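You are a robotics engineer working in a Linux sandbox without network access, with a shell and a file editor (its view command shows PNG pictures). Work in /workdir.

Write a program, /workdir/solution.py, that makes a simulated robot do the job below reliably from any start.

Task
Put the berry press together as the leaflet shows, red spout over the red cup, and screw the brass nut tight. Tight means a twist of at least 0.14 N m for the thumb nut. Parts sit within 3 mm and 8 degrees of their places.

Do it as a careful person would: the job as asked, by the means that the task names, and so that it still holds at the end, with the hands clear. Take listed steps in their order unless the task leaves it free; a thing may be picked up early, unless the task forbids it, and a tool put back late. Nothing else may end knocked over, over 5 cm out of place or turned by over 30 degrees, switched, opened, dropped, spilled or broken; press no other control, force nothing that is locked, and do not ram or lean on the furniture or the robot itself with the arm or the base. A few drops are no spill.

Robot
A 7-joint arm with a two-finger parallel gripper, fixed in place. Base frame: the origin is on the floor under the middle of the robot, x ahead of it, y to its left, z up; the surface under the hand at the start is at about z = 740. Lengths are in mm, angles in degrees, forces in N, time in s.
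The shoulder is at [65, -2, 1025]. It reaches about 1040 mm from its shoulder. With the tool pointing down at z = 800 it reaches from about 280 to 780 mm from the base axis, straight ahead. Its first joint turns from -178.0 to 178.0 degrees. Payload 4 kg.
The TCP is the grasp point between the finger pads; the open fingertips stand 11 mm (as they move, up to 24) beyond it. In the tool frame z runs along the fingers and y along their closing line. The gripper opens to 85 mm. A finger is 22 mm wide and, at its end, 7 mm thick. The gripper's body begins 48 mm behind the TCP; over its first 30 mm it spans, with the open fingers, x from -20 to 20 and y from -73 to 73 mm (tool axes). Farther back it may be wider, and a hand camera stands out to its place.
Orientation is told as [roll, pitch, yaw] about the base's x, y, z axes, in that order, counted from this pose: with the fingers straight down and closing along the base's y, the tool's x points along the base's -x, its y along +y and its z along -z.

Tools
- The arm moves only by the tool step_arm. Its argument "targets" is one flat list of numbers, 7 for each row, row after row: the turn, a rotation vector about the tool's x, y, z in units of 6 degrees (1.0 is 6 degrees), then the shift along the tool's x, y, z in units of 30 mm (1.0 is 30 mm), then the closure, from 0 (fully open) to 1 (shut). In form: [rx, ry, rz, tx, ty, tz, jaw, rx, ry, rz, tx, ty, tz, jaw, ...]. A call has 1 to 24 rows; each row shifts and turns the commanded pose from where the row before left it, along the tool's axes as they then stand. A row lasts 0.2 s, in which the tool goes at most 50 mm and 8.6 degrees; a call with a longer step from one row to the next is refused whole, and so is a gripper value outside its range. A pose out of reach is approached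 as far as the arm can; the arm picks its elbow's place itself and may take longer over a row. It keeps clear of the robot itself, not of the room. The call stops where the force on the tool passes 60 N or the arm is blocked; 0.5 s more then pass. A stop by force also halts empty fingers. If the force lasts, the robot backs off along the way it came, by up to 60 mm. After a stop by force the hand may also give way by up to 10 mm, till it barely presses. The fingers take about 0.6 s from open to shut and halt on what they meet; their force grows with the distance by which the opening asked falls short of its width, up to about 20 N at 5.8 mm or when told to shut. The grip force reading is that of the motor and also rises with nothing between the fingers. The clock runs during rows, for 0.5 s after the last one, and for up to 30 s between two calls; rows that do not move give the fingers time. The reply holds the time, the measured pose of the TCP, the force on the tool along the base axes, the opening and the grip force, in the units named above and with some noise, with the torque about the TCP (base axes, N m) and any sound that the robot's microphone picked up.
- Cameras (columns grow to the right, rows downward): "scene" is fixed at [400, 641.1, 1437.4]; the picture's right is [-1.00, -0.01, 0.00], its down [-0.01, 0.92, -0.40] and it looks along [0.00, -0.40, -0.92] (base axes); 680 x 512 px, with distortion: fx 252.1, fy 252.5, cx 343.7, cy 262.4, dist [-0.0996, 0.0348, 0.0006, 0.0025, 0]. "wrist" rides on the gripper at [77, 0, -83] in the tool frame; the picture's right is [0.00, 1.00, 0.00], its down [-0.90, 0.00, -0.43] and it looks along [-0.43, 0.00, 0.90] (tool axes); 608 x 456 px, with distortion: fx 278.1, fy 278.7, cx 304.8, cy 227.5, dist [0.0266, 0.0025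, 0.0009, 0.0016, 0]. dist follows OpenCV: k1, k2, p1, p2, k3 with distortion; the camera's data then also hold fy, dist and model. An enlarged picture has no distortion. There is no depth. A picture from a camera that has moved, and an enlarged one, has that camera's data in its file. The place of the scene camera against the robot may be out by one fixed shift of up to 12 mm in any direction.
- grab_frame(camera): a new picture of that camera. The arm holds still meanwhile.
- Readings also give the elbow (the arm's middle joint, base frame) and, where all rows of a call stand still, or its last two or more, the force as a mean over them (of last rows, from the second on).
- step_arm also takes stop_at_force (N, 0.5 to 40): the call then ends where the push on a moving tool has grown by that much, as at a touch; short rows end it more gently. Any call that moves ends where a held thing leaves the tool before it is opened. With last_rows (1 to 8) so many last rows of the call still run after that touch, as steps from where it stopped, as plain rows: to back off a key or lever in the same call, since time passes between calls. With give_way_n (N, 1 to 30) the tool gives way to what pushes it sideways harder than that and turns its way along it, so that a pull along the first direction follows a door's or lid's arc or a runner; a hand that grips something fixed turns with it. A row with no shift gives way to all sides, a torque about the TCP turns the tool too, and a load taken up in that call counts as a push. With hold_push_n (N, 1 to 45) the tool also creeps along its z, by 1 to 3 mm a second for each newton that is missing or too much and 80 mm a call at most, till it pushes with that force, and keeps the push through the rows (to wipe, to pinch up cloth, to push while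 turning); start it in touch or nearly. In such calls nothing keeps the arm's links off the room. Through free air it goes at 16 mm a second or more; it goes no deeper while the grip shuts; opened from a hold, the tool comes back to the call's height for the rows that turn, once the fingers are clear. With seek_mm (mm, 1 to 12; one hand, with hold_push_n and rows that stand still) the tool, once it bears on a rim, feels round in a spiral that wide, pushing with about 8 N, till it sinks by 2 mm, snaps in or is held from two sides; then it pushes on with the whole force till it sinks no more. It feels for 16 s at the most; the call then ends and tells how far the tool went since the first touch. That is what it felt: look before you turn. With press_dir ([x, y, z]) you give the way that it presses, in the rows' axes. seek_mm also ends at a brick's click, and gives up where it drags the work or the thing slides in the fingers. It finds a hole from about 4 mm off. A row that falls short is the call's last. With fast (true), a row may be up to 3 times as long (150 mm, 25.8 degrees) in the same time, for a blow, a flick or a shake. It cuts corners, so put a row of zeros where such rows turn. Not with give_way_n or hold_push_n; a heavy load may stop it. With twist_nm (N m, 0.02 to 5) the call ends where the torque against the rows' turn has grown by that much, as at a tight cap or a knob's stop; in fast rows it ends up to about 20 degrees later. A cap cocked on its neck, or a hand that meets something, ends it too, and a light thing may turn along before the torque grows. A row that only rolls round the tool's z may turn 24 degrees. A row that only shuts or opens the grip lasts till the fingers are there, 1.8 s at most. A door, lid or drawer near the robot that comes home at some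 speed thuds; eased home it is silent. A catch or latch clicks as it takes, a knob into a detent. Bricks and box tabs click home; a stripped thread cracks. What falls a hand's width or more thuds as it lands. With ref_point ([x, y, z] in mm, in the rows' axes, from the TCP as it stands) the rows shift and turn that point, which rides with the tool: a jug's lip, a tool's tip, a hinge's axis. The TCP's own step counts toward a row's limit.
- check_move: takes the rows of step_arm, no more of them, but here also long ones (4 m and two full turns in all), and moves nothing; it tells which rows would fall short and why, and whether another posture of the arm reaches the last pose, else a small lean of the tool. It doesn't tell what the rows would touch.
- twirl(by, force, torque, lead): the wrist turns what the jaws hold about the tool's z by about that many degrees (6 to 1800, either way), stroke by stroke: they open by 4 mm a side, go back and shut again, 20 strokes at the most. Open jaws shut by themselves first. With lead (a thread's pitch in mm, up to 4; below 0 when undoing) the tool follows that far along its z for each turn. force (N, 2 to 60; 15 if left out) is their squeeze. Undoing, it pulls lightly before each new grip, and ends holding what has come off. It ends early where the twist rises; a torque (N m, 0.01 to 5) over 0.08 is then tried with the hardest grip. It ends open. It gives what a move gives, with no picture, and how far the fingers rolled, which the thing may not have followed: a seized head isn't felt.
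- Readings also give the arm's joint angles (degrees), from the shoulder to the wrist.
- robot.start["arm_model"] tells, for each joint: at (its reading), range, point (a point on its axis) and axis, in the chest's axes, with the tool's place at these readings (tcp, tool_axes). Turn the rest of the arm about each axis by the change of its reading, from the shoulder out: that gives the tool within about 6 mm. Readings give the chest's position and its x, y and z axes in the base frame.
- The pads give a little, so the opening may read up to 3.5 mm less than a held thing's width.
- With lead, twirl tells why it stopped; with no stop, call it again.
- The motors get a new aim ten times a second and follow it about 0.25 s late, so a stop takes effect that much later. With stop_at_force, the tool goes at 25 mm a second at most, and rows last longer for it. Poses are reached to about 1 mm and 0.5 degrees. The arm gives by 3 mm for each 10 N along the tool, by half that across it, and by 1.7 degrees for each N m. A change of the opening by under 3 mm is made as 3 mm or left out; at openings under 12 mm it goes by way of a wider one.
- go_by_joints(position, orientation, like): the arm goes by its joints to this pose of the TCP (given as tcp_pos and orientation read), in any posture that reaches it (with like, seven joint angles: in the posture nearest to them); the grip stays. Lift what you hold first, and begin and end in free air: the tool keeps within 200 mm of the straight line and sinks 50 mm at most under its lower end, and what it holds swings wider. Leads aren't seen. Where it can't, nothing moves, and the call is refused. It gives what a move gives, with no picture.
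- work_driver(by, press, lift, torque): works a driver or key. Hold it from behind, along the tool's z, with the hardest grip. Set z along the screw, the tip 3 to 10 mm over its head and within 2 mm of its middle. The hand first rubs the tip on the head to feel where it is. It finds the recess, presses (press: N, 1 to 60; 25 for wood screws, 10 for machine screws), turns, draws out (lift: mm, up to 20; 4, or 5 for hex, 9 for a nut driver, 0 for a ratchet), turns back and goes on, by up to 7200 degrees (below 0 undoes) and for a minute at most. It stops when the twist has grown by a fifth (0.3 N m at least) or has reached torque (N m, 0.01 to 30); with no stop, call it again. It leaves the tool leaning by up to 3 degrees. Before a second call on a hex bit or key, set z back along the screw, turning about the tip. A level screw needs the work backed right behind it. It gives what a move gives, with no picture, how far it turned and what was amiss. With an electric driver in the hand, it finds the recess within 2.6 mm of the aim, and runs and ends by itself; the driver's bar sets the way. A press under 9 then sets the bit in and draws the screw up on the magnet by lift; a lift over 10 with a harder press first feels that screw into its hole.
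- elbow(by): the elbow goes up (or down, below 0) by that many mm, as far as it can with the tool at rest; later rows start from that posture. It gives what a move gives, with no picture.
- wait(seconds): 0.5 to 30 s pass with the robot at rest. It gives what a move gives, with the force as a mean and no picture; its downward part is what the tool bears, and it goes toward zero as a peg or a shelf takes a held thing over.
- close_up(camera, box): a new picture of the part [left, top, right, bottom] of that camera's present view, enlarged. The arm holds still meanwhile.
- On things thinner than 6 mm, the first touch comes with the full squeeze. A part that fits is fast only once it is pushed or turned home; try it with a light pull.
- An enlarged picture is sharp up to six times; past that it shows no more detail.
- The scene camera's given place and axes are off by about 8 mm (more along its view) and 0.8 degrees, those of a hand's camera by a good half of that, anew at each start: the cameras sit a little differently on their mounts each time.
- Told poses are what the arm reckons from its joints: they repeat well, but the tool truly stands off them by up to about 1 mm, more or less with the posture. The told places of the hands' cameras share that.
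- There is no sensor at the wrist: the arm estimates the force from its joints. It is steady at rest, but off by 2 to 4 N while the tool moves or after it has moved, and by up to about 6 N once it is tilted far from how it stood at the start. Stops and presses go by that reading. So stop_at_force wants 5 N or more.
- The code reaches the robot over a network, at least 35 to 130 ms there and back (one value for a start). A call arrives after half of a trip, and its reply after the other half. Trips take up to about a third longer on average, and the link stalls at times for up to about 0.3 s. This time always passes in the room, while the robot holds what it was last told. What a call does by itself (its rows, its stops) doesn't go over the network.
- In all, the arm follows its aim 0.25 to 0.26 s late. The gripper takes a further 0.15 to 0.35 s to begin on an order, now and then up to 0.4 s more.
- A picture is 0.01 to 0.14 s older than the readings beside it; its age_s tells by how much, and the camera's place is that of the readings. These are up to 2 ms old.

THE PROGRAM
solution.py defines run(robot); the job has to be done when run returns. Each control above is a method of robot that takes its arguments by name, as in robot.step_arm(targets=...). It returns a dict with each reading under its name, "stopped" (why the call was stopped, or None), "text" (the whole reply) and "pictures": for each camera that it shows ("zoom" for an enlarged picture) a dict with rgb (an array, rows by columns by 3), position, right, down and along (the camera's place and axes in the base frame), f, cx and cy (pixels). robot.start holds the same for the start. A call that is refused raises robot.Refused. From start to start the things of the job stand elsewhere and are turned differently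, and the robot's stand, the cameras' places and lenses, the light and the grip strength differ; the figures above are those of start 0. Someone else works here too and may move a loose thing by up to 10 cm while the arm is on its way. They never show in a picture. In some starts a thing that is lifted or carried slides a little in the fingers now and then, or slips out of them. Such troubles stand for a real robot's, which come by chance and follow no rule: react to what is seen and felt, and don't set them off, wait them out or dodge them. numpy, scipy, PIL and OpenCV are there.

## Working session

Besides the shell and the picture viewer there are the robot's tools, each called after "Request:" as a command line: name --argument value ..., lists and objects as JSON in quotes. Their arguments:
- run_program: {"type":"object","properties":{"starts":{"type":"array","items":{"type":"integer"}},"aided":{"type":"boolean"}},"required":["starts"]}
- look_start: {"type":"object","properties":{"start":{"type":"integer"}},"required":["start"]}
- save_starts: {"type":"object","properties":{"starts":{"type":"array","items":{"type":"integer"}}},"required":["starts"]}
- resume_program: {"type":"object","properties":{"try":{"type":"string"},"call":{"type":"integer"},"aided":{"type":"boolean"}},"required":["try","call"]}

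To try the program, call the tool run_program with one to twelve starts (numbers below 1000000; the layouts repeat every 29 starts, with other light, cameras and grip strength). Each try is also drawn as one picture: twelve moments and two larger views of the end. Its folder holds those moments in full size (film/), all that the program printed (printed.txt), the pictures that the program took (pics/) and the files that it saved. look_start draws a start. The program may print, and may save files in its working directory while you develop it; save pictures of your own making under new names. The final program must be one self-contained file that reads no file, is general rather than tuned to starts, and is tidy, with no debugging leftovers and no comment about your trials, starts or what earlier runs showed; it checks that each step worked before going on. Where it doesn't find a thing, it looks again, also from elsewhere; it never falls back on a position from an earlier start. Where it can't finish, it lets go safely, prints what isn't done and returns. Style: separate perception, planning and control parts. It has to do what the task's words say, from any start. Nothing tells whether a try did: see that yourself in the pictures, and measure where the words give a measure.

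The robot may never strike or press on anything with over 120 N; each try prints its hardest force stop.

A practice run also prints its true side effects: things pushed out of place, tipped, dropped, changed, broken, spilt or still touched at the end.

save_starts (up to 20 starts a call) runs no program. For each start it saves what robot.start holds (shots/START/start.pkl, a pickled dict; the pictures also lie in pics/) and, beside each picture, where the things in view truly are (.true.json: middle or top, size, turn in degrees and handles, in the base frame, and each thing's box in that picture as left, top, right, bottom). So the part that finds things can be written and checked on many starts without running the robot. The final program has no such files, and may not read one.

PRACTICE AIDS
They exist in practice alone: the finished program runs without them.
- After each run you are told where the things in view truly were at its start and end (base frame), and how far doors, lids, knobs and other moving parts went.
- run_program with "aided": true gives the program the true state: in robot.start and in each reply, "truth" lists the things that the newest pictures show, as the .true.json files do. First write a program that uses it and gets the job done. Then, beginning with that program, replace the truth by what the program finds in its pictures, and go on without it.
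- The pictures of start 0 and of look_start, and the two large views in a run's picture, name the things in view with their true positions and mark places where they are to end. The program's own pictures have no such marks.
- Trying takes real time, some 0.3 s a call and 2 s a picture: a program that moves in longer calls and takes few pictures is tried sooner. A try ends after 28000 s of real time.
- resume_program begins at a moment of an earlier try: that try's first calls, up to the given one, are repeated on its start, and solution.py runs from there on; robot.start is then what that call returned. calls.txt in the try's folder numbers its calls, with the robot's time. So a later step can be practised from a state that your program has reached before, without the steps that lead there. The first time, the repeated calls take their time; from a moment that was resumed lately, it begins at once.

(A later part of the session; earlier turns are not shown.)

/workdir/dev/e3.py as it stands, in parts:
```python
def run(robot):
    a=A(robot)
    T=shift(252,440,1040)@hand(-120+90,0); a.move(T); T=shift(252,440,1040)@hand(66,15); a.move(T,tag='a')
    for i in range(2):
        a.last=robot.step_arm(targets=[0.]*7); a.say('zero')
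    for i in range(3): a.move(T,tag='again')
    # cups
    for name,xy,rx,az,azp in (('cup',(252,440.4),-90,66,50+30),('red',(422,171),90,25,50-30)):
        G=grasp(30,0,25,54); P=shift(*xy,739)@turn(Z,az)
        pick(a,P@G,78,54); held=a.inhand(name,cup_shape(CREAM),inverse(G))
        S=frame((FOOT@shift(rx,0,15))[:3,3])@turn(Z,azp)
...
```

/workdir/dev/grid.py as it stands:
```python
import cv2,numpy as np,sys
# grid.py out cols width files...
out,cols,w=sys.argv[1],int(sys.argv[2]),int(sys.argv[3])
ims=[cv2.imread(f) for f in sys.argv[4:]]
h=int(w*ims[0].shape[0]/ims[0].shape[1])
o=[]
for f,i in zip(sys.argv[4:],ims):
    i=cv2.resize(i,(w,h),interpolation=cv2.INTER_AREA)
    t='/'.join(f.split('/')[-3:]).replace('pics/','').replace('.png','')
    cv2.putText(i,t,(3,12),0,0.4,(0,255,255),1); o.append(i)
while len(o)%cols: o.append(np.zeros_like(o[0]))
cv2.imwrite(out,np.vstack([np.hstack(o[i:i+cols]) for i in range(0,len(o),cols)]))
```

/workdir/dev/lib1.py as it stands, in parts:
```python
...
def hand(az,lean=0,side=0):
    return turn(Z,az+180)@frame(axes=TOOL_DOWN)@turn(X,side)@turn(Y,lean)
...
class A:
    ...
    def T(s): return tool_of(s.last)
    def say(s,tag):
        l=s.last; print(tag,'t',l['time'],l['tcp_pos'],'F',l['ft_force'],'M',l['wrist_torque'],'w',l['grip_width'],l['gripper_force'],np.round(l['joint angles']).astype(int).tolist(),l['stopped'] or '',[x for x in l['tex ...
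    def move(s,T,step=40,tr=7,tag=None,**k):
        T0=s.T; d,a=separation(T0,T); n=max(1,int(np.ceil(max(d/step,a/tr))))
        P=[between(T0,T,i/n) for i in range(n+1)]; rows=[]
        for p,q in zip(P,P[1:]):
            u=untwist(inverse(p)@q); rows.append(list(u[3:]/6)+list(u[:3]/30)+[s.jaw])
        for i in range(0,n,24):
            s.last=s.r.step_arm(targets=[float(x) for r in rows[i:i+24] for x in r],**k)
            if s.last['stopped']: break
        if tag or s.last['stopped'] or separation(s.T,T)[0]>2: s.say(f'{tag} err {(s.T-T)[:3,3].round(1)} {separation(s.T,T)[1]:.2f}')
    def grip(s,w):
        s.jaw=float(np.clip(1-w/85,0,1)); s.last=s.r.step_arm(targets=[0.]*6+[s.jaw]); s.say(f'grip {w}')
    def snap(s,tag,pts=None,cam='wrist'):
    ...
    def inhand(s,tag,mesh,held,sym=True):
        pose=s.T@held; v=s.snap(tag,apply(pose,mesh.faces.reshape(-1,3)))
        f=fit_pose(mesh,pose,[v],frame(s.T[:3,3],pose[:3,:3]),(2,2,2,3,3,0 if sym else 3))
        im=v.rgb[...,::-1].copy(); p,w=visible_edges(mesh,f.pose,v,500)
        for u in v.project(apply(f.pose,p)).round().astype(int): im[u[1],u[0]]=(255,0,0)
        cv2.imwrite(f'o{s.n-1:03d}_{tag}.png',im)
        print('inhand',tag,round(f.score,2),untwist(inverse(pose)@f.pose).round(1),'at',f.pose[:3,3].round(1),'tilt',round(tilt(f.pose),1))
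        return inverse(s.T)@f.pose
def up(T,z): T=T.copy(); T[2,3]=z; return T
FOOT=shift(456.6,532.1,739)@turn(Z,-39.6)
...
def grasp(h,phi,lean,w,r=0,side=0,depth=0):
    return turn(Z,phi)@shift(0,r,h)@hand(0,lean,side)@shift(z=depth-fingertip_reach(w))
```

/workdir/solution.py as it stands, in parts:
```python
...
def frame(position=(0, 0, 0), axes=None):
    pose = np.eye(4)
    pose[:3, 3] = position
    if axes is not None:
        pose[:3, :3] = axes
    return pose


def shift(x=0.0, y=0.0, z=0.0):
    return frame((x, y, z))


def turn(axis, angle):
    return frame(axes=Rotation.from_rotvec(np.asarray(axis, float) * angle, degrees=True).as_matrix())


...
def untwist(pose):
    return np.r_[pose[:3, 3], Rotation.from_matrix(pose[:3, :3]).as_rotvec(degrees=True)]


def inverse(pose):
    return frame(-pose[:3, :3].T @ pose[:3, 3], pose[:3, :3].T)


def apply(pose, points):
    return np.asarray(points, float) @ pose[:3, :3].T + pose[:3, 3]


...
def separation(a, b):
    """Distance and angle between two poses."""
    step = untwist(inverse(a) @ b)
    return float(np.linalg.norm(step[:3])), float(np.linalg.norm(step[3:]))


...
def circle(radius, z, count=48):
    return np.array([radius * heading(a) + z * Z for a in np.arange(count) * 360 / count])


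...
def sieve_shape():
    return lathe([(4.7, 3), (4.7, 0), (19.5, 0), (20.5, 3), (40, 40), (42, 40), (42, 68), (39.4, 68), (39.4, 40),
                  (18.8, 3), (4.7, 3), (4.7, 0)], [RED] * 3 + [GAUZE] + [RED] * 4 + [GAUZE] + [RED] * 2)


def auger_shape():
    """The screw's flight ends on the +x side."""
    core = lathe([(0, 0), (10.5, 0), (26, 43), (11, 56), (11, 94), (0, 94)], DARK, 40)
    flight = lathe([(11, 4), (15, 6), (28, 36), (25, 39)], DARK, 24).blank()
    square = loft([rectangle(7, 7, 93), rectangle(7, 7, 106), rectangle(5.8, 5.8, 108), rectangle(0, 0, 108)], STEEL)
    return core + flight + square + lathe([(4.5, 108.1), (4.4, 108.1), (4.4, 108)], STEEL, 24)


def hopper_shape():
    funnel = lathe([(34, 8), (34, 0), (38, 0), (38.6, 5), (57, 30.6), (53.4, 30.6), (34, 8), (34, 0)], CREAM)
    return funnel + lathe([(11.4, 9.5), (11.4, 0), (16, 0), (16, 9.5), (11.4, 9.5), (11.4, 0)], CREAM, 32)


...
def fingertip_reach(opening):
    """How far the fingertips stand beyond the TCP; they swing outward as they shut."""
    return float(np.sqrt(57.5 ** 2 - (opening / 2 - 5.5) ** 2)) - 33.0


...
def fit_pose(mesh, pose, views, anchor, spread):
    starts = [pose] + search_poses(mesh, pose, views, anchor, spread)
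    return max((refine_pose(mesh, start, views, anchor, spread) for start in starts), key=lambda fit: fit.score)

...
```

```bash
cd /workdir; sed -e 's/"joints allow a turn[^"]*"//; s/.mean force: [^]]*].,//' runs/006_start0/printed.txt | head -24 | cut -c1-300
```

```text
None err [-16.   -4.1  -7.8] 31.80 t 4.3 [236.0, 435.9, 1032.2] F [2.0, 0.7, -1.3] M [0.15, 0.31, 0.06] w 85.2 0.0 [34, 67, -115, 79, 70, 117, 175]  ['out of reach, approached as far as the arm can: row 18 (row 18: joint 6, 7 at its end (1 is at the shoulder); short by 3.0 mm and 4.0 degrees)', ]
a err [-16.9  -3.8  -7.6] 127.77 t 5.1 [235.1, 436.2, 1032.4] F [2.1, 0.5, -2.4] M [0.1, 0.42, -0.04] w 85.2 0.0 [34, 67, -115, 79, 70, 117, 176]  ['out of reach, approached as far as the arm can: row 1 (row 1: joint 6, 7 at its end (1 is at the shoulder); short by 2.0 mm and 6.0 degrees)', ]
zero t 5.9 [235.0, 436.2, 1032.3] F [2.2, 0.5, -2.4] M [0.11, 0.44, -0.04] w 85.2 0.1 [34, 67, -115, 79, 70, 117, 176]  [ ]
zero t 6.7 [235.1, 436.2, 1032.4] F [2.2, 0.6, -2.2] M [0.09, 0.44, -0.03] w 85.2 0.0 [34, 67, -115, 79, 70, 117, 176]  [ ]
again err [-18.2  -3.7  -7.5] 127.79 t 7.5 [233.8, 436.3, 1032.5] F [1.7, 0.2, -2.4] M [0.13, 0.37, -0.1] w 85.2 0.0 [34, 67, -115, 79, 70, 117, 176]  ['out of reach, approached as far as the arm can: row 1 (row 1: joint 6, 7 at its end (1 is at the shoulder); short by 2.0 mm and 6.0 degrees)', ]
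again err [-18.3  -4.7  -8.4] 127.21 t 8.2 [233.7, 435.3, 1031.6] F [1.9, 0.6, -2.2] M [0.07, 0.38, -0.05] w 85.2 0.2 [34, 67, -115, 80, 70, 117, 176]  ['out of reach, approached as far as the arm can: row 1 (row 1: joint 6, 7 at its end (1 is at the shoulder); short by 2.0 mm and 6.0 degrees)', ]
again err [-19.1  -4.9  -8.3] 127.21 t 9.0 [232.9, 435.1, 1031.7] F [2.1, 0.5, -1.7] M [0.11, 0.41, -0.08] w 85.2 0.1 [34, 67, -115, 80, 70, 117, 176]  ['out of reach, approached as far as the arm can: row 1 (row 1: joint 6, 7 at its end (1 is at the shoulder); short by 2.0 mm and 6.0 degrees)', ]
None err [-16.7   1.1  -0.7] 128.01 t 10.7 [231.8, 433.7, 1039.3] F [0.6, 2.1, -3.7] M [-0.06, 0.15, -0.07] w 85.2 0.0 [34, 66, -116, 79, 70, 117, 176]  ['out of reach, approached as far as the arm can: row 1 (row 1: joint 6, 7 at its end (1 is at the shoulder); short by 2.0 mm and 7.0 degrees)', ]
grip 78 t 11.9 [231.8, 433.7, 1039.2] F [0.6, 2.0, -3.7] M [-0.04, 0.15, -0.08] w 78.4 0.0 [34, 66, -116, 79, 70, 117, 176]  [ ]
None err [-17.4   0.4 209.7] 127.53 t 12.7 [231.1, 433.0, 1037.1] F [1.6, 1.5, -2.2] M [0.01, 0.27, -0.15] w 78.0 0.1 [34, 67, -116, 80, 70, 117, 176]  ['out of reach, approached as far as the arm can: row 1 (row 1: joint 6, 7 at its end (1 is at the shoulder); short by 9.0 mm and 6.0 degrees)', ]
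at err [-2.06e+01  2.00e-01  2.45e+02] 125.93 t 14.2 [227.9, 432.8, 1032.4] F [1.5, 1.2, -0.7] M [0.14, 0.21, 0.0] w 78.4 0.1 [34, 67, -116, 82, 71, 117, 175]  ['out of reach, approached as far as the arm can: row 1 (row 1: joint 6, 7 at its end (1 is at the shoulder); short by 7.0 mm and 4.0 degree
grip 0 t 15.8 [227.8, 432.0, 1032.2] F [1.5, 1.0, -1.1] M [0.11, 0.24, -0.03] w 0.0 15.9 [34, 67, -116, 82, 71, 117, 175]  [ ]
lift err [-22.   -0.7 183.8] 125.39 t 16.6 [226.5, 431.9, 1031.2] F [1.8, 0.6, -1.6] M [0.11, 0.2, 0.02] w 0.0 15.8 [34, 67, -116, 82, 71, 117, 176]  ['out of reach, approached as far as the arm can: row 1 (row 1: joint 6, 7 at its end (1 is at the shoulder); short by 8.0 mm and 6.0 degrees)', ]
inhand cup 0.18 [-0.9 -5.6  0.9  0.9  3.8  0. ] at [216.3 441.2 984.7] tilt 29.2
None err [-151.8 -147.1   -1. ] 138.38 t 18.5 [227.3, 432.7, 1019.0] F [2.8, -1.2, -0.2] M [0.37, 0.33, -0.03] w 0.0 15.9 [35, 69, -117, 84, 73, 118, 175]  ['out of reach, approached as far as the arm can: row 1 (row 1: joint 6, 7 at its end (1 is at the shoulder); short by 10.0 mm and 6.0 degrees)'
over err [-152.  -147.   202.4] 137.97 t 19.3 [227.1, 432.8, 1018.2] F [2.6, -0.6, -0.7] M [0.39, 0.38, 0.09] w 0.0 16.3 [34, 69, -117, 84, 73, 117, 175]  ['out of reach, approached as far as the arm can: row 1 (row 1: joint 6, 7 at its end (1 is at the shoulder); short by 14.0 mm and 7.0 degrees)',
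down err [-166.1 -192.   123.8] 108.68 t 37.8 [213.0, 387.8, 919.6] F [-0.3, 0.2, 0.3] M [0.19, 0.06, -0.07] w 0.0 15.4 [36, 77, -114, 118, 85, 117, 176]  ['out of reach, approached as far as the arm can: row 2 (row 2: joint 6, 7 at its end (1 is at the shoulder); short by 4.0 mm and 2.0 degrees)', 
part z [214.5 398.9 133.4]
grip 68 t 39.4 [213.1, 387.1, 919.7] F [-0.5, 0.3, 0.0] M [0.15, 0.11, -0.12] w 68.8 0.0 [36, 77, -114, 118, 85, 117, 176]  [ ]
None err [ -1.6  -0.4 -49.9] 0.50 t 40.2 [211.5, 386.7, 929.8] F [-1.4, 0.6, 0.6] M [0.19, 0.01, -0.25] w 68.8 0.0 [36, 76, -115, 118, 84, 117, 175]  ['out of reach, approached as far as the arm can: row 1 (row 1: joint 6, 7 at its end (1 is at the shoulder); short by 19.0 mm and 0.0 degrees)', ]
None err [ -0.8  -1.2 -97.7] 0.14 t 41.0 [210.7, 385.5, 942.3] F [-1.6, 1.1, -0.5] M [0.12, -0.29, -0.29] w 68.8 0.2 [36, 74, -116, 117, 83, 118, 176]  ['out of reach, approached as far as the arm can: row 1 (row 1: joint 6, 7 at its end (1 is at the shoulder); short by 25.0 mm and 0.0 degrees)', ]
None err [-203.3  215.2  -98. ] 56.96 t 41.8 [210.9, 382.6, 942.0] F [-2.3, 2.2, -0.6] M [-0.05, -0.32, -0.32] w 68.8 0.0 [36, 74, -116, 118, 83, 118, 175]  ['out of reach, approached as far as the arm can: row 1 (row 1: joint 6, 7 at its end (1 is at the shoulder); short by 32.0 mm and 6.0 degrees)
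grip 78 t 43.0 [210.8, 382.7, 942.1] F [-2.4, 2.2, -0.6] M [-0.04, -0.34, -0.32] w 78.8 0.0 [36, 74, -116, 118, 83, 118, 175]  [ ]
None err [-202.3  213.1  113.4] 56.96 t 43.7 [211.9, 380.5, 940.8] F [-1.7, 2.1, 0.2] M [-0.12, -0.21, -0.35] w 78.8 0.1 [36, 74, -116, 118, 82, 118, 175]  ['out of reach, approached as far as the arm can: row 1 (row 1: joint 6, 7 at its end (1 is at the shoulder); short by 32.0 mm and 6.0 degrees)'
```

```bash
cd /workdir; python3 - <<'EOF'
s=open('dev/lib1.py').read()
s=s.replace("'chest position','chest axes')]","'chest position','chest axes','mean force') and not x.startswith('joints allow')]")
s=s.replace("{separation(s.T,T)[1]:.2f}')\n","{separation(s.T,T)[1]:.2f}')\n        if 'out of reach' in s.last['text']: raise SystemExit\n")
open('dev/lib1.py','w').write(s)
s=open('dev/e3.py').read()
s=s.replace("T=shift(252,440,1040)@hand(-120+90,0); a.move(T); ","")
open('dev/e3.py','w').write(s)
EOF
cat src/00* src/1* src/2* dev/lib1.py dev/e3.py > solution.py
```

```text
(no output)
```

Request:
run_program --starts '[0]' --aided true

```text
start 0: the program ran to its end; ended at 144 s after 93 calls; force stops 0; side effects: none; picture: runs/007_start0/film.png
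truly, at the start (base frame, mm): berry press foot middle [456.0, 532.0, 854.0], turned -40.0 degrees; pulp cup middle [252.0, 440.0, 769.0], turned -169.0 degrees; juice cup middle [422.0, 171.0, 769.0], turned -15.0 degrees; press bowl middle [239.0, 788.0, 773.0], turned 43.0 degrees; cone sieve middle [134.0, 593.0, 774.0], turned -71.0 degrees; auger middle [483.0, 274.0, 806.0], turned -42.0 degrees; hopper middle [627.0, 327.0, 755.0], turned -90.0 degrees; berry press crank middle [365.0, 348.0, 762.0], turned -113.0 degrees; thumb nut middle [581.0, 184.0, 749.0], turned 152.0 degrees; green hood middle [57.0, 750.0, 765.0], turned -45.0 degrees; drying board middle [500.0, 260.0, 763.0], turned -42.0 degrees
truly, at the end (base frame, mm): berry press foot middle [456.0, 532.0, 854.0], turned -40.0 degrees; pulp cup middle [386.0, 590.0, 785.0], turned -152.0 degrees; juice cup middle [526.0, 475.0, 785.0], turned -20.0 degrees; press bowl middle [456.0, 533.0, 857.0], turned -40.0 degrees; cone sieve middle [164.0, 518.0, 774.0], turned -71.0 degrees; auger middle [457.0, 532.0, 894.0], turned -40.0 degrees; hopper middle [627.0, 327.0, 755.0], turned -90.0 degrees; berry press crank middle [365.0, 348.0, 762.0], turned -113.0 degrees; thumb nut middle [581.0, 184.0, 749.0], turned 152.0 degrees; leaflet middle [601.0, 673.0, 873.0], turned -44.0 degrees; drying board middle [500.0, 260.0, 763.0], turned -41.0 degrees
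truly, parts that move: egg box lid turns from 0 (shut) to 150 (open) degrees: -0 at the start, -0 to -0 on the way, -0 at the end
along as the tool got"]
part z [457.9 531.6  98.4]
inhand sieve 0.5 [ 0.2 -8.  -2.7 -6.1  1.8  0. ] at [464.4 527.  834.7] tilt 6.6
grip 20 t 111.9 [487.5, 507.1, 907.5] F [-1.7, -1.0, -0.3] M [0.1, 0.19, 0.01] w 20.4 0.1 [48, 36, 0, 94, -8, 16, 12]  []
away err [ 0.3  1.  -0.4] 0.30 t 113.4 [474.2, 490.2, 940.2] F [-0.4, -0.3, -0.8] M [0.1, 0.03, -0.06] w 20.0 0.0 [49, 31, 1, 96, -7, 19, 11]  []
grip 50 t 117.9 [476.5, 266.1, 1038.8] F [0.9, 0.3, -1.8] M [0.29, 0.23, -0.05] w 50.0 0.0 [28, 11, 1, 102, -13, 45, 29]  []
at err [0.3 0.5 0.4] 0.15 t 121.6 [476.5, 266.9, 845.4] F [0.0, 1.0, 0.4] M [0.08, -0.01, -0.06] w 50.0 0.2 [20, 30, -10, 119, -26, 9, 46]  []
grip 0 t 123.0 [476.4, 267.1, 845.4] F [0.0, 1.2, 0.7] M [0.04, 0.02, -0.07] w 22.0 20.3 [20, 30, -10, 119, -26, 9, 46]  []
lift err [ 0.3 -0.2  0.3] 0.32 t 124.4 [476.5, 266.2, 905.3] F [2.1, 1.2, -2.2] M [0.23, 0.37, 0.0] w 22.0 19.8 [26, 22, -2, 115, -22, 21, 39]  []
inhand auger 0.76 [ 0.7 -0.2  0.3 -0.2 -0.7  0.6] at [483.5 272.7 811.6] tilt 0.9
over err [0.1 0.4 0.4] 0.11 t 130.6 [450.4, 524.4, 1072.6] F [2.0, 2.2, -2.2] M [-0.12, 0.17, -0.15] w 22.0 20.4 [54, 30, 2, 67, 0, 58, -4]  []
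inhand auger 0.78 [ 0.  -0.4 -0.  -0.1  0.1 -0.1] at [456.5 532.3 978.9] tilt 0.1
fine err [-0.4  0.1 -0.7] 0.15 t 131.7 [449.9, 524.3, 1065.5] F [2.7, 0.9, -0.2] M [-0.04, 0.44, -0.03] w 22.0 20.0 [54, 30, 2, 68, 0, 57, -4]  []
fine err [-0.2  0.1  0.1] 0.61 t 132.4 [450.1, 524.3, 1066.3] F [1.7, 2.4, -1.4] M [-0.21, 0.26, -0.16] w 22.0 19.4 [55, 30, 2, 68, 1, 57, -4]  []
in err [-0.   0.5 -0.2] 0.43 t 135.0 [450.3, 524.7, 1042.0] F [1.5, 1.7, -2.9] M [-0.12, 0.09, -0.28] w 22.0 20.1 [54, 30, 1, 72, 0, 53, -4]  []
down err [0.8 0.1 5.8] 0.18 t 140.4 [451.1, 524.3, 933.5] F [2.0, 1.5, 1.1] M [-0.1, 0.37, -0.13] w 22.0 19.6 [54, 36, 1, 83, 1, 36, -4] stopped in row 20: the force on the tool changed by as much as was asked; the commanded pose now lies on the row's line, as far along as the tool got ["stopped in row 20: the force on the tool changed by as much as was asked; the commanded pose now lies on the row's line, as far along as the tool got"]
part z [457.2 532.  100.8]
inhand auger 0.7 [-0.3 -0.2 -0.9 -0.2  0.1 -0. ] at [456.8 532.1 838.9] tilt 0.3
grip 40 t 142.0 [451.0, 524.2, 933.5] F [2.1, 1.7, 0.5] M [-0.12, 0.4, -0.13] w 40.4 0.0 [54, 36, 1, 83, 1, 36, -4]  []
away err [-0.9 -0.5 -0.2] 0.10 t 143.5 [436.8, 507.2, 978.6] F [0.5, 1.8, -0.6] M [-0.06, 0.05, -0.16] w 40.4 0.0 [54, 30, 1, 84, 1, 41, -4]  []
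```

```bash
cd /workdir; cat runs/007_start0/printed.txt | sed -e 's/ M \[[^]]*\]//' | cut -c1-220
```

```text
a err [-0.3 -0.3 -0.4] 0.20 t 4.0 [251.7, 439.7, 1039.6] F [-0.3, 2.7, -2.4] w 85.2 0.0 [78, 14, 15, 94, -5, 58, 4]  []
zero t 4.8 [251.8, 439.6, 1039.4] F [-0.6, 2.6, -2.2] w 85.2 0.0 [78, 14, 15, 94, -5, 58, 4]  []
zero t 5.5 [251.8, 439.6, 1039.5] F [-0.6, 2.7, -2.2] w 85.2 0.1 [78, 14, 15, 94, -5, 58, 4]  []
again err [-0.4 -0.3  0.6] 0.10 t 6.3 [251.6, 439.7, 1040.6] F [-0.2, 3.2, -2.2] w 85.2 0.0 [78, 14, 15, 94, -5, 58, 4]  []
again err [-0.2  1.1 -0.4] 0.00 t 7.1 [251.8, 441.1, 1039.6] F [0.1, 3.0, -1.5] w 85.2 0.0 [78, 14, 15, 94, -5, 58, 4]  []
again err [0.7 0.  0.9] 0.10 t 7.9 [252.7, 440.0, 1040.9] F [0.3, 3.7, -1.5] w 85.2 0.0 [78, 14, 15, 94, -5, 58, 4]  []
grip 78 t 10.0 [248.6, 431.6, 1039.5] F [-0.5, 1.2, 1.0] w 78.4 0.1 [79, 7, 14, 107, -3, 42, 3]  []
at err [-0.   0.4 -0.1] 0.28 t 14.0 [248.5, 433.0, 787.3] F [0.9, 1.5, 0.7] w 78.0 0.0 [65, 36, -2, 126, -13, -7, 12]  []
grip 0 t 15.8 [248.5, 433.1, 787.7] F [1.6, 1.4, 0.8] w 54.8 19.6 [65, 36, -2, 126, -13, -7, 12]  []
lift err [ 1.1 -0.7  0.6] 0.26 t 17.2 [249.6, 431.9, 848.0] F [-0.5, 1.2, -0.9] w 54.8 19.6 [69, 26, 3, 124, -13, 5, 12]  []
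inhand cup 0.69 [-0.6  0.6 -2.5  0.3  0.7 -0. ] at [252.4 439.4 797.1] tilt 0.8
over err [ 1.2  1.  -0.6] 0.37 t 22.6 [387.2, 581.9, 819.2] F [-0.7, 0.5, -1.9] w 54.8 19.7 [57, 47, 2, 86, -28, 26, 47]  []
down err [ 1.4  1.4 18.7] 0.50 t 23.9 [387.4, 582.3, 818.5] F [-0.4, 1.9, -3.0] w 54.8 20.4 [58, 47, 2, 86, -28, 25, 46] stopped in row 4: the force on the tool changed by as much as was asked; the commanded pose now lie
part z [388.9 591.   28.8]
grip 68 t 25.1 [384.2, 582.5, 818.7] F [-1.6, 3.5, -1.7] w 68.0 0.0 [57, 47, 2, 86, -27, 25, 47]  []
None err [ 2.3 -1.1 -0.6] 0.22 t 26.1 [386.5, 581.4, 878.1] F [-0.3, 0.6, -1.2] w 68.4 0.1 [59, 42, 5, 83, -25, 33, 43]  []
grip 78 t 31.9 [413.5, 167.4, 1040.6] F [1.0, 0.8, -1.3] w 78.4 0.0 [60, -6, 32, 118, 6, 42, -6]  []
at err [-1.1  0.2 -0.9] 0.30 t 36.0 [413.1, 167.6, 786.5] F [-1.1, -0.9, 0.5] w 78.4 0.0 [14, 34, -15, 141, -23, -20, 24]  []
grip 0 t 37.9 [413.5, 167.8, 786.9] F [-1.6, -0.8, 0.0] w 54.0 19.9 [14, 34, -15, 141, -23, -20, 24]  []
lift err [ 0.5 -0.7  0.4] 0.22 t 39.5 [414.7, 166.7, 847.8] F [-0.4, 1.9, -1.4] w 54.0 19.8 [22, 20, -4, 138, -28, -3, 28]  []
inhand red 0.88 [-0.4  0.6 -3.7 -0.1 -0.3 -0. ] at [421.8 170.5 795.7] tilt 0.3
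over err [-1.1  0.3  0.4] 0.30 t 45.4 [517.6, 471.7, 821.5] F [-1.4, 2.1, 0.0] w 54.0 19.9 [61, 48, 16, 85, 1, 27, -33]  []
down err [ 0.7 -0.4 16.3] 0.32 t 46.8 [519.4, 471.0, 817.4] F [0.0, 0.6, 0.8] w 54.0 20.0 [61, 48, 16, 85, 1, 27, -32] stopped in row 4: the force on the tool changed by as much as was asked; the commanded pose now lies 
part z [526.4 474.5  26.3]
grip 68 t 48.0 [519.9, 469.3, 817.4] F [0.2, 0.0, -0.3] w 68.0 0.0 [60, 48, 16, 85, 1, 27, -32]  []
None err [-1.9  2.6 -0.2] 0.37 t 49.1 [518.0, 471.9, 877.2] F [-0.6, 1.2, -0.8] w 68.8 0.0 [61, 43, 17, 82, 2, 35, -32]  []
grip 26 t 55.3 [285.5, 789.5, 1039.7] F [0.1, 2.1, -1.9] w 26.0 0.0 [59, 57, -24, 33, -4, 60, 40]  []
at err [ 0.2 -0.9 -1.6] 0.22 t 60.0 [285.8, 788.5, 807.1] F [0.0, 0.5, -1.6] w 26.0 0.0 [55, 69, -27, 53, -5, 31, 50]  []
grip 0 t 62.1 [286.0, 788.7, 808.9] F [1.1, 0.6, 0.8] w 6.4 19.9 [55, 68, -27, 53, -5, 31, 50]  []
lift err [ 0.1  0.7 -1.4] 0.47 t 63.5 [285.7, 790.1, 867.3] F [1.0, 0.7, -1.6] w 6.4 19.2 [56, 64, -25, 50, -7, 38, 48]  []
inhand bowl 0.83 [-1.6 -2.8  1.1  1.   1.   6.4] at [240.1 785.5 799.1] tilt 1.9
over err [-0.4 -0.3  0.2] 0.52 t 71.0 [461.3, 488.6, 1036.4] F [-0.3, 0.7, -0.4] w 6.0 19.7 [88, 31, 38, 86, 14, 40, -51]  []
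inhand bowl 0.86 [-0.2  0.2  0.2  0.   0.  -0.3] at [456.9 532.  966.8] tilt 0.4
fine err [0.7 0.6 0.1] 0.13 t 72.2 [462.7, 489.3, 1030.1] F [-0.6, 0.6, -1.4] w 6.0 19.5 [87, 31, 37, 86, 13, 39, -50]  []
fine err [-0.5  0.4 -0.4] 0.20 t 73.0 [461.5, 489.1, 1029.6] F [0.6, 0.6, -1.3] w 6.0 18.7 [88, 31, 37, 86, 13, 39, -51]  []
in err [ 0.3 -0.5  0.2] 0.48 t 75.2 [462.3, 488.2, 1006.2] F [-1.0, -1.4, 0.3] w 6.0 19.3 [87, 32, 37, 89, 13, 35, -52]  []
down err [0.1 0.2 9.1] 0.30 t 80.9 [462.1, 488.9, 893.6] F [0.2, 1.3, 0.2] w 6.4 19.3 [88, 43, 38, 97, 12, 19, -58] stopped in row 21: the force on the tool changed by as much as was asked; the commanded pose now lies on
part z [456.7 532.6  85.3]
inhand bowl 0.77 [ 0.   0.2  0.1  0.2 -0.1 -0. ] at [456.8 532.7 824.4] tilt 0.3
grip 20 t 82.3 [462.1, 488.9, 893.6] F [0.5, 1.6, 0.0] w 20.0 0.0 [88, 43, 38, 97, 12, 19, -58]  []
away err [1.  0.1 0.3] 0.10 t 83.7 [438.4, 482.5, 924.7] F [1.2, 1.3, -0.7] w 20.0 0.1 [92, 39, 41, 99, 13, 23, -59]  []
grip 26 t 88.6 [173.9, 577.4, 1038.4] F [-1.0, 1.8, -0.9] w 26.0 0.0 [70, 16, -8, 103, -4, 21, 9]  []
at err [0.5 0.8 0. ] 0.32 t 92.4 [173.8, 577.7, 810.7] F [0.6, 0.0, -1.0] w 26.0 0.1 [70, 42, -9, 118, -2, -19, 10]  []
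grip 0 t 93.5 [173.6, 577.0, 810.5] F [-0.2, 0.0, -1.2] w 0.0 16.3 [70, 42, -9, 118, -2, -19, 10]  []
lift err [-0.4  0.5  0.6] 0.14 t 95.3 [172.9, 577.4, 871.3] F [-2.2, 2.5, -2.5] w 0.0 16.7 [71, 33, -9, 116, -2, -9, 10]  []
inhand sieve 0.06 [ 4.   4.2  7.   5.3 -7.8 -0. ] at [130.4 597.4 806.6] tilt 9.3
None err [1.  1.6 0.6] 0.35 t 99.5 [485.1, 506.1, 1064.0] F [0.0, 1.3, -0.2] w 0.0 16.4 [56, 27, 7, 77, -1, 44, 6]  []
over err [-0.6 -0.6  0. ] 0.60 t 100.2 [483.5, 503.9, 1048.4] F [3.7, 3.0, 1.5] w 0.0 16.8 [57, 27, 8, 80, 0, 40, 4]  []
inhand sieve 0.22 [-9.1 -5.8 -3.4 -5.   2.2 -0. ] at [456.  521.1 974.9] tilt 5.6
fine err [0.2 0.5 0.3] 0.26 t 101.5 [488.4, 509.8, 1043.0] F [0.1, 1.1, -0.9] w 0.0 15.9 [51, 27, 3, 81, -7, 38, 10]  []
fine err [-0.   0.7  0.7] 0.26 t 102.3 [488.2, 510.0, 1043.4] F [0.2, 1.7, -0.6] w 0.0 16.5 [51, 27, 3, 81, -7, 38, 10]  []
in err [-0.7 -0.2 -0.5] 0.33 t 104.6 [487.5, 509.1, 1018.2] F [-1.4, 1.1, 0.6] w 0.0 15.8 [51, 28, 3, 85, -7, 33, 10]  []
down err [ 0.4 -0.9  6.7] 0.73 t 110.2 [488.6, 508.4, 907.9] F [0.7, 0.4, 1.5] w 0.0 16.5 [49, 36, 0, 94, -8, 15, 11] stopped in row 20: the force on the tool changed by as much as was asked; the commanded pose now lies 
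part z [457.9 531.6  98.4]
inhand sieve 0.5 [ 0.2 -8.  -2.7 -6.1  1.8  0. ] at [464.4 527.  834.7] tilt 6.6
grip 20 t 111.9 [487.5, 507.1, 907.5] F [-1.7, -1.0, -0.3] w 20.4 0.1 [48, 36, 0, 94, -8, 16, 12]  []
away err [ 0.3  1.  -0.4] 0.30 t 113.4 [474.2, 490.2, 940.2] F [-0.4, -0.3, -0.8] w 20.0 0.0 [49, 31, 1, 96, -7, 19, 11]  []
grip 50 t 117.9 [476.5, 266.1, 1038.8] F [0.9, 0.3, -1.8] w 50.0 0.0 [28, 11, 1, 102, -13, 45, 29]  []
at err [0.3 0.5 0.4] 0.15 t 121.6 [476.5, 266.9, 845.4] F [0.0, 1.0, 0.4] w 50.0 0.2 [20, 30, -10, 119, -26, 9, 46]  []
grip 0 t 123.0 [476.4, 267.1, 845.4] F [0.0, 1.2, 0.7] w 22.0 20.3 [20, 30, -10, 119, -26, 9, 46]  []
lift err [ 0.3 -0.2  0.3] 0.32 t 124.4 [476.5, 266.2, 905.3] F [2.1, 1.2, -2.2] w 22.0 19.8 [26, 22, -2, 115, -22, 21, 39]  []
inhand auger 0.76 [ 0.7 -0.2  0.3 -0.2 -0.7  0.6] at [483.5 272.7 811.6] tilt 0.9
over err [0.1 0.4 0.4] 0.11 t 130.6 [450.4, 524.4, 1072.6] F [2.0, 2.2, -2.2] w 22.0 20.4 [54, 30, 2, 67, 0, 58, -4]  []
inhand auger 0.78 [ 0.  -0.4 -0.  -0.1  0.1 -0.1] at [456.5 532.3 978.9] tilt 0.1
fine err [-0.4  0.1 -0.7] 0.15 t 131.7 [449.9, 524.3, 1065.5] F [2.7, 0.9, -0.2] w 22.0 20.0 [54, 30, 2, 68, 0, 57, -4]  []
fine err [-0.2  0.1  0.1] 0.61 t 132.4 [450.1, 524.3, 1066.3] F [1.7, 2.4, -1.4] w 22.0 19.4 [55, 30, 2, 68, 1, 57, -4]  []
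in err [-0.   0.5 -0.2] 0.43 t 135.0 [450.3, 524.7, 1042.0] F [1.5, 1.7, -2.9] w 22.0 20.1 [54, 30, 1, 72, 0, 53, -4]  []
down err [0.8 0.1 5.8] 0.18 t 140.4 [451.1, 524.3, 933.5] F [2.0, 1.5, 1.1] w 22.0 19.6 [54, 36, 1, 83, 1, 36, -4] stopped in row 20: the force on the tool changed by as much as was asked; the commanded pose now lies on 
part z [457.2 532.  100.8]
inhand auger 0.7 [-0.3 -0.2 -0.9 -0.2  0.1 -0. ] at [456.8 532.1 838.9] tilt 0.3
grip 40 t 142.0 [451.0, 524.2, 933.5] F [2.1, 1.7, 0.5] w 40.4 0.0 [54, 36, 1, 83, 1, 36, -4]  []
away err [-0.9 -0.5 -0.2] 0.10 t 143.5 [436.8, 507.2, 978.6] F [0.5, 1.8, -0.6] w 40.4 0.0 [54, 30, 1, 84, 1, 41, -4]  []
```

```bash
cd /workdir; sed -n 52,60p runs/007_start0/calls.txt; cat >> dev/lib1.py <<'EOF'
def locate(a,name,mesh,az,z0=0,yawfree=False,off=(0,0)):
    if a.T[2,3]<1040: a.move(up(a.T,1040))
    r=a.r.grab_frame(camera='scene'); t=[t for t in r['truth'] if t['name']==name][0]
    C=shift(t['centre'][0],t['centre'][1],739+z0+30); T=C@hand(az,30)@shift(z=-150)@shift(x=-5)
    a.move(up(T,1040)); a.move(T)
    r=a.r.grab_frame(camera='wrist'); t=[t for t in r['truth'] if t['name']==name][0]
    P=shift(t['centre'][0],t['centre'][1],739+z0)@turn(Z,t['yaw'])@shift(*off)
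    v=a.snap(name.split()[-1],apply(P,mesh.faces.reshape(-1,3)))
    f=fit_pose(mesh,P,[v],P,(2,2,1,0,0,2 if yawfree else 0)); print('locate',name,round(f.score,2),untwist(f.pose).round(1),t['centre'])
    return f.pose
def pick2(a,T,op,back=40):
    a.grip(op); a.move(shift(z=back)@T); a.move(T,step=10,tag='at',stop_at_force=10); a.grip(0)
    a.move(shift(z=60)@T,step=15,tag='lift')
def settle(a,T):
    for i in range(6):
        a.move(T)
        if np.linalg.norm((a.T-T)[:2,3])<0.45: break
    print('settled',i,(a.T-T)[:3,3].round(1))
def lower(a,name,mesh,held,seat,top,sym=True,f=8):
    held=a.inhand(name,mesh,held,sym)
    over=up(seat,739+top+10)
    a.move(up(a.T,(over@inverse(held))[2,3]+25)); a.move(shift(z=25)@over@inverse(held)); a.move(over@inverse(held))
    held=a.inhand(name,mesh,held,sym)
    settle(a,shift(z=-6)@over@inverse(held))
    a.move(shift(z=-6)@seat@inverse(held),step=4,tag='down',stop_at_force=f)
    print('part z',(a.T@held)[:3,3].round(1)-[0,0,739])
    return a.inhand(name,mesh,held,sym)
EOF
sed -i 's/l\[.stopped.\] or ..,//; s/print(tag,.t.,l\[.time.\],l\[.tcp_pos.\],/print(tag,l["tcp_pos"],/' dev/lib1.py
cat > dev/e4.py <<'EOF'
def run(robot):
    a=A(robot,0.75); AX=frame(FOOT[:3,3])
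    P=locate(a,'cone sieve',sieve_shape(),80); P=frame(P[:3,3])@turn(Z,80); G=shift(5,-40.5,68-15)@hand(0,40)@shift(z=-fingertip_reach(4))
    pick2(a,P@G,26)
    lower(a,'sieve',sieve_shape(),inverse(G),AX@shift(z=100)@turn(Z,53),228)
    a.grip(20); a.move(a.T@shift(z=-40),step=10,tag='away')
    P=locate(a,'auger',auger_shape(),40,12,True); G=grasp(72,90,25,22)
    pick2(a,P@G,50)
    lower(a,'auger',auger_shape(),inverse(G),FOOT@shift(z=103),228,False)
    a.grip(40); a.move(a.T@shift(z=-50),step=10,tag='away')
    P=locate(a,'hopper',hopper_shape(),30); P=frame(P[:3,3])@turn(Z,30+90)
    G=shift(0,55,30.6)@hand(0,0,40)@shift(z=17-fingertip_reach(3)); print(G.round(2))
    a.move(shift(z=80)@P@G)
    a.grip(20); a.move(P@G@shift(z=-35)); a.move(P@G,step=8,tag='at',stop_at_force=8); a.grip(0); a.move(shift(z=60)@a.T,step=15,tag='lift')
    lower(a,'hopper',hopper_shape(),inverse(G),AX@shift(z=162)@turn(Z,53+90),228)
    a.snap('sc',cam='scene')
    a.grip(18); a.move(a.T@shift(z=-50),step=10,tag='away')
    a.move(up(a.T,1040)); a.move(AX@shift(z=250)@hand(53,25)@shift(z=-60)); a.snap('top',apply(AX,circle(60,200)))
EOF
cat src/00* src/1* src/2* dev/lib1.py dev/e4.py > solution.py; python3 -c "
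exec(open('solution.py').read())
print((shift(0,55,30.6)@hand(0,0,40)).round(2))"
```

```text
52 83.7 s step_arm
53 83.8 s grab_frame
54 85.0 s step_arm
55 87.6 s step_arm
56 88.6 s step_arm
57 90.1 s step_arm
58 92.4 s step_arm
59 93.5 s step_arm
60 95.3 s step_arm
[[ 1.   -0.    0.    0.  ]
 [-0.   -0.77  0.64 55.  ]
 [ 0.   -0.64 -0.77 30.6 ]
 [ 0.    0.    0.    1.  ]]
```

```bash
cd /workdir; sed -i 's/hand(0,0,40)/hand(0,0,-37)/; s/; print(G.round(2))//' dev/e4.py; cat src/00* src/1* src/2* dev/lib1.py dev/e4.py > solution.py
```

```text
(no output)
```

Request:
resume_program --try "007_start0" --call 53 --aided true

```text
start 0: the program crashed; ended at 120 s after 25 calls; force stops 0; side effects: none; picture: runs/008_start0/film.png
truly, at the start (base frame, mm): berry press foot middle [456.0, 532.0, 854.0], turned -40.0 degrees; pulp cup middle [252.0, 440.0, 769.0], turned -169.0 degrees; juice cup middle [422.0, 171.0, 769.0], turned -15.0 degrees; press bowl middle [239.0, 788.0, 773.0], turned 43.0 degrees; cone sieve middle [134.0, 593.0, 774.0], turned -71.0 degrees; auger middle [483.0, 274.0, 806.0], turned -42.0 degrees; hopper middle [627.0, 327.0, 755.0], turned -90.0 degrees; berry press crank middle [365.0, 348.0, 762.0], turned -113.0 degrees; thumb nut middle [581.0, 184.0, 749.0], turned 152.0 degrees; green hood middle [57.0, 750.0, 765.0], turned -45.0 degrees; drying board middle [500.0, 260.0, 763.0], turned -42.0 degrees
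truly, at the end (base frame, mm): berry press foot middle [456.0, 532.0, 854.0], turned -40.0 degrees; pulp cup middle [386.0, 590.0, 785.0], turned -152.0 degrees; juice cup middle [526.0, 475.0, 785.0], turned -20.0 degrees; press bowl middle [455.0, 533.0, 857.0], turned -39.0 degrees; cone sieve middle [164.0, 518.0, 774.0], turned -71.0 degrees; auger middle [483.0, 274.0, 806.0], turned -42.0 degrees; hopper middle [627.0, 327.0, 755.0], turned -90.0 degrees; berry press crank middle [365.0, 348.0, 762.0], turned -113.0 degrees; leaflet middle [601.0, 673.0, 873.0], turned -44.0 degrees
truly, parts that move: egg box lid turns from 0 (shut) to 150 (open) degrees: -0 at the start, -0 to -0 on the way, -0 at the end
locate cone sieve 0.75 [134.7 591.9 741.   -0.    0.  -71. ] [134.0, 593.0, 774.0]
grip 26 [119.9, 514.4, 896.7] F [1.1, 2.4, -0.9] M [-0.12, 0.24, -0.07] w 26.0 0.0 [84, 24, 0, 118, 13, 9, -17] []
at err [ 1.   0.2 -0.1] 0.28 [173.7, 574.6, 812.6] F [0.0, 1.9, 0.4] M [-0.31, 0.19, -0.11] w 26.0 0.0 [82, 41, 6, 119, 11, -20, -11] []
grip 0 [173.9, 574.7, 812.6] F [0.0, 1.7, 0.4] M [-0.3, 0.2, -0.12] w 0.0 16.9 [82, 41, 6, 119, 11, -20, -11] []
lift err [ 0.2 -0.9  0.2] 0.36 [172.9, 573.5, 872.9] F [-1.1, -0.3, -1.0] M [0.27, -0.03, -0.23] w 0.0 15.8 [80, 32, 3, 117, 12, -10, -12] []
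inhand sieve 0.06 [ 3.9  5.6  7.4  4.2 -7.2  0. ] at [130.4 596.2 808.5] tilt 8.4
inhand sieve 0.21 [ -7.   -5.4 -11.8  -2.4   0.4  -0. ] at [456.6 523.4 965.2] tilt 2.5
settled 1 [-0.1  0.4 -0.2]
down err [ 0.2 -0.8  2.4] 0.42 [488.2, 507.9, 914.4] F [-1.9, 0.1, 3.3] M [0.15, -0.27, -0.3] w 0.0 16.0 [46, 36, -5, 92, 8, 18, -3] []
part z [457.1 531.3  96.2]
inhand sieve 0.46 [ 1.  -1.6 -1.5  0.5  2.1  0. ] at [459.  531.2 833.7] tilt 1.8
grip 20 [488.2, 506.3, 913.1] F [-1.4, -1.8, -2.5] M [0.31, -0.18, -0.2] w 19.6 0.1 [46, 36, -6, 92, 8, 18, -2] []
away err [-0.4  1.2 -3. ] 0.14 [473.7, 490.4, 943.4] F [-1.2, -0.4, 2.4] M [0.15, 0.04, -0.29] w 20.0 0.2 [46, 31, -6, 95, 8, 20, -2] []
Traceback (most recent call last):
  File "solution.py", line 545, in run
    P=locate(a,'auger',auger_shape(),40,12,True); G=grasp(72,90,25,22)
  File "solution.py", line 514, in locate
    r=a.r.grab_frame(camera='scene'); t=[t for t in r['truth'] if t['name']==name][0]
                                        ~~~~~~~~~~~~~~~~~~~~~~~~~~~~~~~~~~~~~~~~~~^^^
IndexError: list index out of range
```

```bash
cd /workdir; python3 - <<'EOF'
s=open('dev/lib1.py').read()
s=s.replace("""    r=a.r.grab_frame(camera='scene'); t=[t for t in r['truth'] if t['name']==name][0]
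""","""    t={'centre':KNOWN[name]}
""")
s+="KNOWN={'cone sieve':(150,550),'auger':(483,274),'hopper':(627,327),'berry press crank':(365,348),'thumb nut':(581,184)}\n"
open('dev/lib1.py','w').write(s)
s=open('dev/e4.py').read()
s=s.replace("""    pick2(a,P@G,26)
""","""    a.grip(26); a.move(shift(z=40)@P@G); a.snap('pre'); print([t['centre'] for t in a.r.grab_frame(camera='wrist')['truth'] if t['name']=='cone sieve'])
    a.move(P@G,step=10)
    P=locate(a,'cone sieve',sieve_shape(),80); P=frame(P[:3,3])@turn(Z,80)
    pick2(a,P@G,26)
""")
open('dev/e4.py','w').write(s)
EOF
cat src/00* src/1* src/2* dev/lib1.py dev/e4.py > solution.py
```

```text
(no output)
```

Request:
resume_program --try "007_start0" --call 53 --aided true

```text
start 0: the program ran to its end; ended at 193 s after 87 calls; force stops 0; side effects: none; picture: runs/009_start0/film.png
truly, at the start (base frame, mm): berry press foot middle [456.0, 532.0, 854.0], turned -40.0 degrees; pulp cup middle [252.0, 440.0, 769.0], turned -169.0 degrees; juice cup middle [422.0, 171.0, 769.0], turned -15.0 degrees; press bowl middle [239.0, 788.0, 773.0], turned 43.0 degrees; cone sieve middle [134.0, 593.0, 774.0], turned -71.0 degrees; auger middle [483.0, 274.0, 806.0], turned -42.0 degrees; hopper middle [627.0, 327.0, 755.0], turned -90.0 degrees; berry press crank middle [365.0, 348.0, 762.0], turned -113.0 degrees; thumb nut middle [581.0, 184.0, 749.0], turned 152.0 degrees; green hood middle [57.0, 750.0, 765.0], turned -45.0 degrees; drying board middle [500.0, 260.0, 763.0], turned -42.0 degrees
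truly, at the end (base frame, mm): berry press foot middle [456.0, 532.0, 854.0], turned -40.0 degrees; pulp cup middle [386.0, 590.0, 785.0], turned -152.0 degrees; juice cup middle [526.0, 475.0, 785.0], turned -20.0 degrees; press bowl middle [455.0, 534.0, 857.0], turned -40.0 degrees; cone sieve middle [456.0, 532.0, 874.0], turned -85.0 degrees; auger middle [456.0, 532.0, 898.0], turned -39.0 degrees; hopper middle [455.0, 532.0, 917.0], turned -67.0 degrees; berry press crank middle [365.0, 348.0, 762.0], turned -113.0 degrees; thumb nut middle [581.0, 184.0, 749.0], turned 152.0 degrees; leaflet middle [601.0, 673.0, 873.0], turned -44.0 degrees; drying board middle [500.0, 260.0, 763.0], turned -41.0 degrees
truly, parts that move: egg box lid turns from 0 (shut) to 150 (open) degrees: -0 at the start, -0 to -0 on the way, -0 at the end
-0.7] M [-0.17, 0.1, -0.17] w 22.0 20.3 [13, 31, -19, 118, 8, 9, 13] []
lift err [ 0.3 -0.   0.4] 0.15 [476.9, 266.0, 906.0] F [-0.2, 1.7, -2.3] M [-0.01, -0.16, -0.28] w 22.0 20.0 [8, 24, -25, 114, 6, 20, 14] []
inhand auger 0.75 [-0.3  1.1 -1.   0.1  0.1  0.6] at [484.1 274.6 811. ] tilt 0.2
inhand auger 0.77 [ 0.3 -0.4 -0.1 -0.  -0.  -0.4] at [456.3 532.6 976.4] tilt 0.2
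settled 5 [ 0.6 -0.3 -0.7]
down err [-0.1 -0.2  7.6] 0.21 [449.4, 523.6, 938.7] F [0.1, -1.5, 0.1] M [0.37, -0.2, 0.05] w 22.0 19.6 [42, 38, -21, 82, 24, 40, -22] ["stopped in row 10: the force on the tool changed by as much as was asked; the commanded pose now lies on the row's line, as far along as the tool got"]
part z [456.3 531.9 104.6]
inhand auger 0.71 [-0.2  0.3  0.2  0.2 -0.   0.1] at [456.3 532.3 843.8] tilt 0.2
grip 40 [448.2, 522.6, 938.6] F [-0.3, -1.5, -0.4] M [0.3, 0.0, -0.07] w 40.4 0.1 [42, 38, -21, 82, 24, 39, -22] []
away err [ 0.3  0.4 -0.1] 0.10 [435.0, 506.8, 983.9] F [-1.0, 2.3, -0.5] M [-0.27, -0.08, -0.31] w 40.4 0.1 [40, 32, -23, 82, 22, 44, -20] []
locate hopper 0.76 [626.7 326.6 739.3   0.   -0.  -90. ] [627.0, 327.0, 755.0]
grip 20 [575.5, 296.6, 855.3] F [-0.2, -0.2, -0.2] M [0.2, -0.11, -0.19] w 20.4 0.0 [42, 36, 18, 113, 63, -10, 22] []
at err [ 0.1 -0.6  0.4] 0.22 [575.3, 296.3, 776.1] F [-1.1, 1.4, -1.2] M [0.08, -0.12, -0.45] w 20.4 0.0 [51, 49, 31, 115, 45, -26, 34] []
grip 0 [575.1, 296.2, 776.0] F [-1.2, 0.9, -0.8] M [0.08, -0.12, -0.42] w 6.8 19.8 [51, 49, 31, 115, 45, -26, 34] []
lift err [-0.5 -0.1 -0.9] 0.10 [574.6, 296.1, 835.1] F [2.1, 0.2, 1.3] M [0.13, 0.55, 0.05] w 6.8 20.1 [46, 39, 23, 114, 56, -16, 28] []
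inhand hopper 0.85 [ 0.6 -1.2  1.2 -1.8 -0.8  0. ] at [626.6 327.  799.7] tilt 1.8
inhand hopper 0.84 [-0.6 -0.3 -0.5  0.2  0.1  0. ] at [457.2 531.3 977.5] tilt 0.1
settled 2 [-0.1 -0.2 -0.5]
down err [-1.   0.2  4.7] 0.45 [419.2, 484.8, 937.2] F [-0.4, -0.6, 1.4] M [-0.14, 0.1, -0.21] w 6.8 19.4 [28, 32, -38, 104, 64, 23, 33] ["stopped in row 19: the force on the tool changed by as much as was asked; the commanded pose now lies on the row's line, as far along as the tool got"]
part z [455.9 532.4 161.1]
inhand hopper 0.72 [ 0.7  0.4  0.6 -0.   0.   0. ] at [455.1 532.6 900.7] tilt 0.4
grip 18 [418.7, 484.7, 936.9] F [-1.8, 0.2, 1.6] M [-0.11, -0.02, -0.29] w 18.0 0.0 [27, 33, -39, 104, 63, 24, 35] []
away err [0.3 0.2 0.6] 0.10 [401.4, 462.0, 978.3] F [-1.9, 0.3, 1.0] M [0.02, -0.15, -0.47] w 18.0 0.0 [21, 27, -46, 106, 55, 28, 42] []
```

```bash
cd /workdir; D=runs/009_start0; cat $D/printed.txt | sed -e 's/ M \[[^]]*\]//; s/; the commanded pose.*//' | cut -c1-200 | head -24; tail -3 $D/calls.txt; python3 dev/grid.py view/g.png 4 450 $D/o*png $D/*top.png
```

```text
locate cone sieve 0.77 [135.2 591.4 740.9  -0.    0.  -71. ] [134.0, 593.0, 774.0]
grip 26 [135.8, 471.9, 896.3] F [-0.3, 0.8, -2.4] w 26.0 0.0 [81, 20, 0, 125, 7, 5, -8] []
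[[164.0, 518.0, 774.0]]
locate cone sieve 0.7 [164.4 517.9 741.2   0.   -0.  -71. ] [164.0, 518.0, 774.0]
grip 26 [136.1, 470.7, 896.9] F [-0.1, 0.0, -1.0] w 26.0 0.0 [79, 20, -2, 125, 11, 6, -12] []
at err [-0.3  0.2  0.1] 0.43 [202.1, 500.6, 813.0] F [-1.5, 0.7, 0.9] w 26.0 0.0 [71, 38, 1, 130, 14, -29, -5] []
grip 0 [202.1, 500.6, 812.9] F [-1.3, 0.2, 0.6] w 5.6 18.4 [71, 38, 1, 130, 14, -29, -5] []
lift err [0.9 0.3 0.6] 0.28 [203.3, 500.7, 873.5] F [1.2, 1.0, -0.2] w 5.6 18.9 [67, 28, -4, 128, 17, -16, -8] []
inhand sieve 0.71 [-2.7 -1.2  0.3  0.4 -0.2  0. ] at [165.8 515.6 802.3] tilt 0.7
inhand sieve 0.72 [ 0.3  0.1 -0.  -0.3 -0.2  0. ] at [457.2 533.  977.7] tilt 0.5
settled 5 [-0.1  0.8  0.4]
down err [  0.    0.  116.5] 0.54 [483.3, 502.4, 1021.0] F [-1.7, -1.3, 2.9] w 5.6 18.2 [33, 28, -24, 91, 24, 25, -16] ["stopped in row 7: the force on the tool changed by as much as was asked
part z [457.  531.6 210.1]
inhand sieve 0.74 [ 0.2 -0.4 -0.1 -0.3 -0.1 -0. ] at [457.4 531.5 949. ] tilt 0.8
grip 20 [483.1, 503.3, 1020.8] F [-0.8, 0.6, 2.7] w 20.0 0.1 [32, 28, -24, 91, 24, 24, -16] ['heard: thud']
away err [-0.2 -1.  -0.3] 0.00 [467.3, 482.0, 1051.3] F [-0.7, 1.1, 0.7] w 20.0 0.0 [29, 23, -28, 93, 21, 27, -13] []
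locate auger 0.73 [483.5 273.6 751.6  -0.    0.  -42. ] [483.0, 274.0, 806.0]
grip 50 [422.0, 223.9, 908.6] F [0.6, 1.6, -2.6] w 50.0 0.1 [5, 15, -25, 132, 2, 6, 10] []
at err [-0.2  0.1  0.6] 0.15 [476.4, 266.1, 846.2] F [1.5, 2.4, -0.7] w 50.0 0.1 [13, 31, -19, 118, 8, 9, 13] []
grip 0 [476.5, 266.0, 846.5] F [1.4, 2.4, -0.7] w 22.0 20.3 [13, 31, -19, 118, 8, 9, 13] []
lift err [ 0.3 -0.   0.4] 0.15 [476.9, 266.0, 906.0] F [-0.2, 1.7, -2.3] w 22.0 20.0 [8, 24, -25, 114, 6, 20, 14] []
inhand auger 0.75 [-0.3  1.1 -1.   0.1  0.1  0.6] at [484.1 274.6 811. ] tilt 0.2
inhand auger 0.77 [ 0.3 -0.4 -0.1 -0.  -0.  -0.4] at [456.3 532.6 976.4] tilt 0.2
settled 5 [ 0.6 -0.3 -0.7]
138 189.7 s step_arm
139 192.9 s step_arm
140 193.0 s close_up
```

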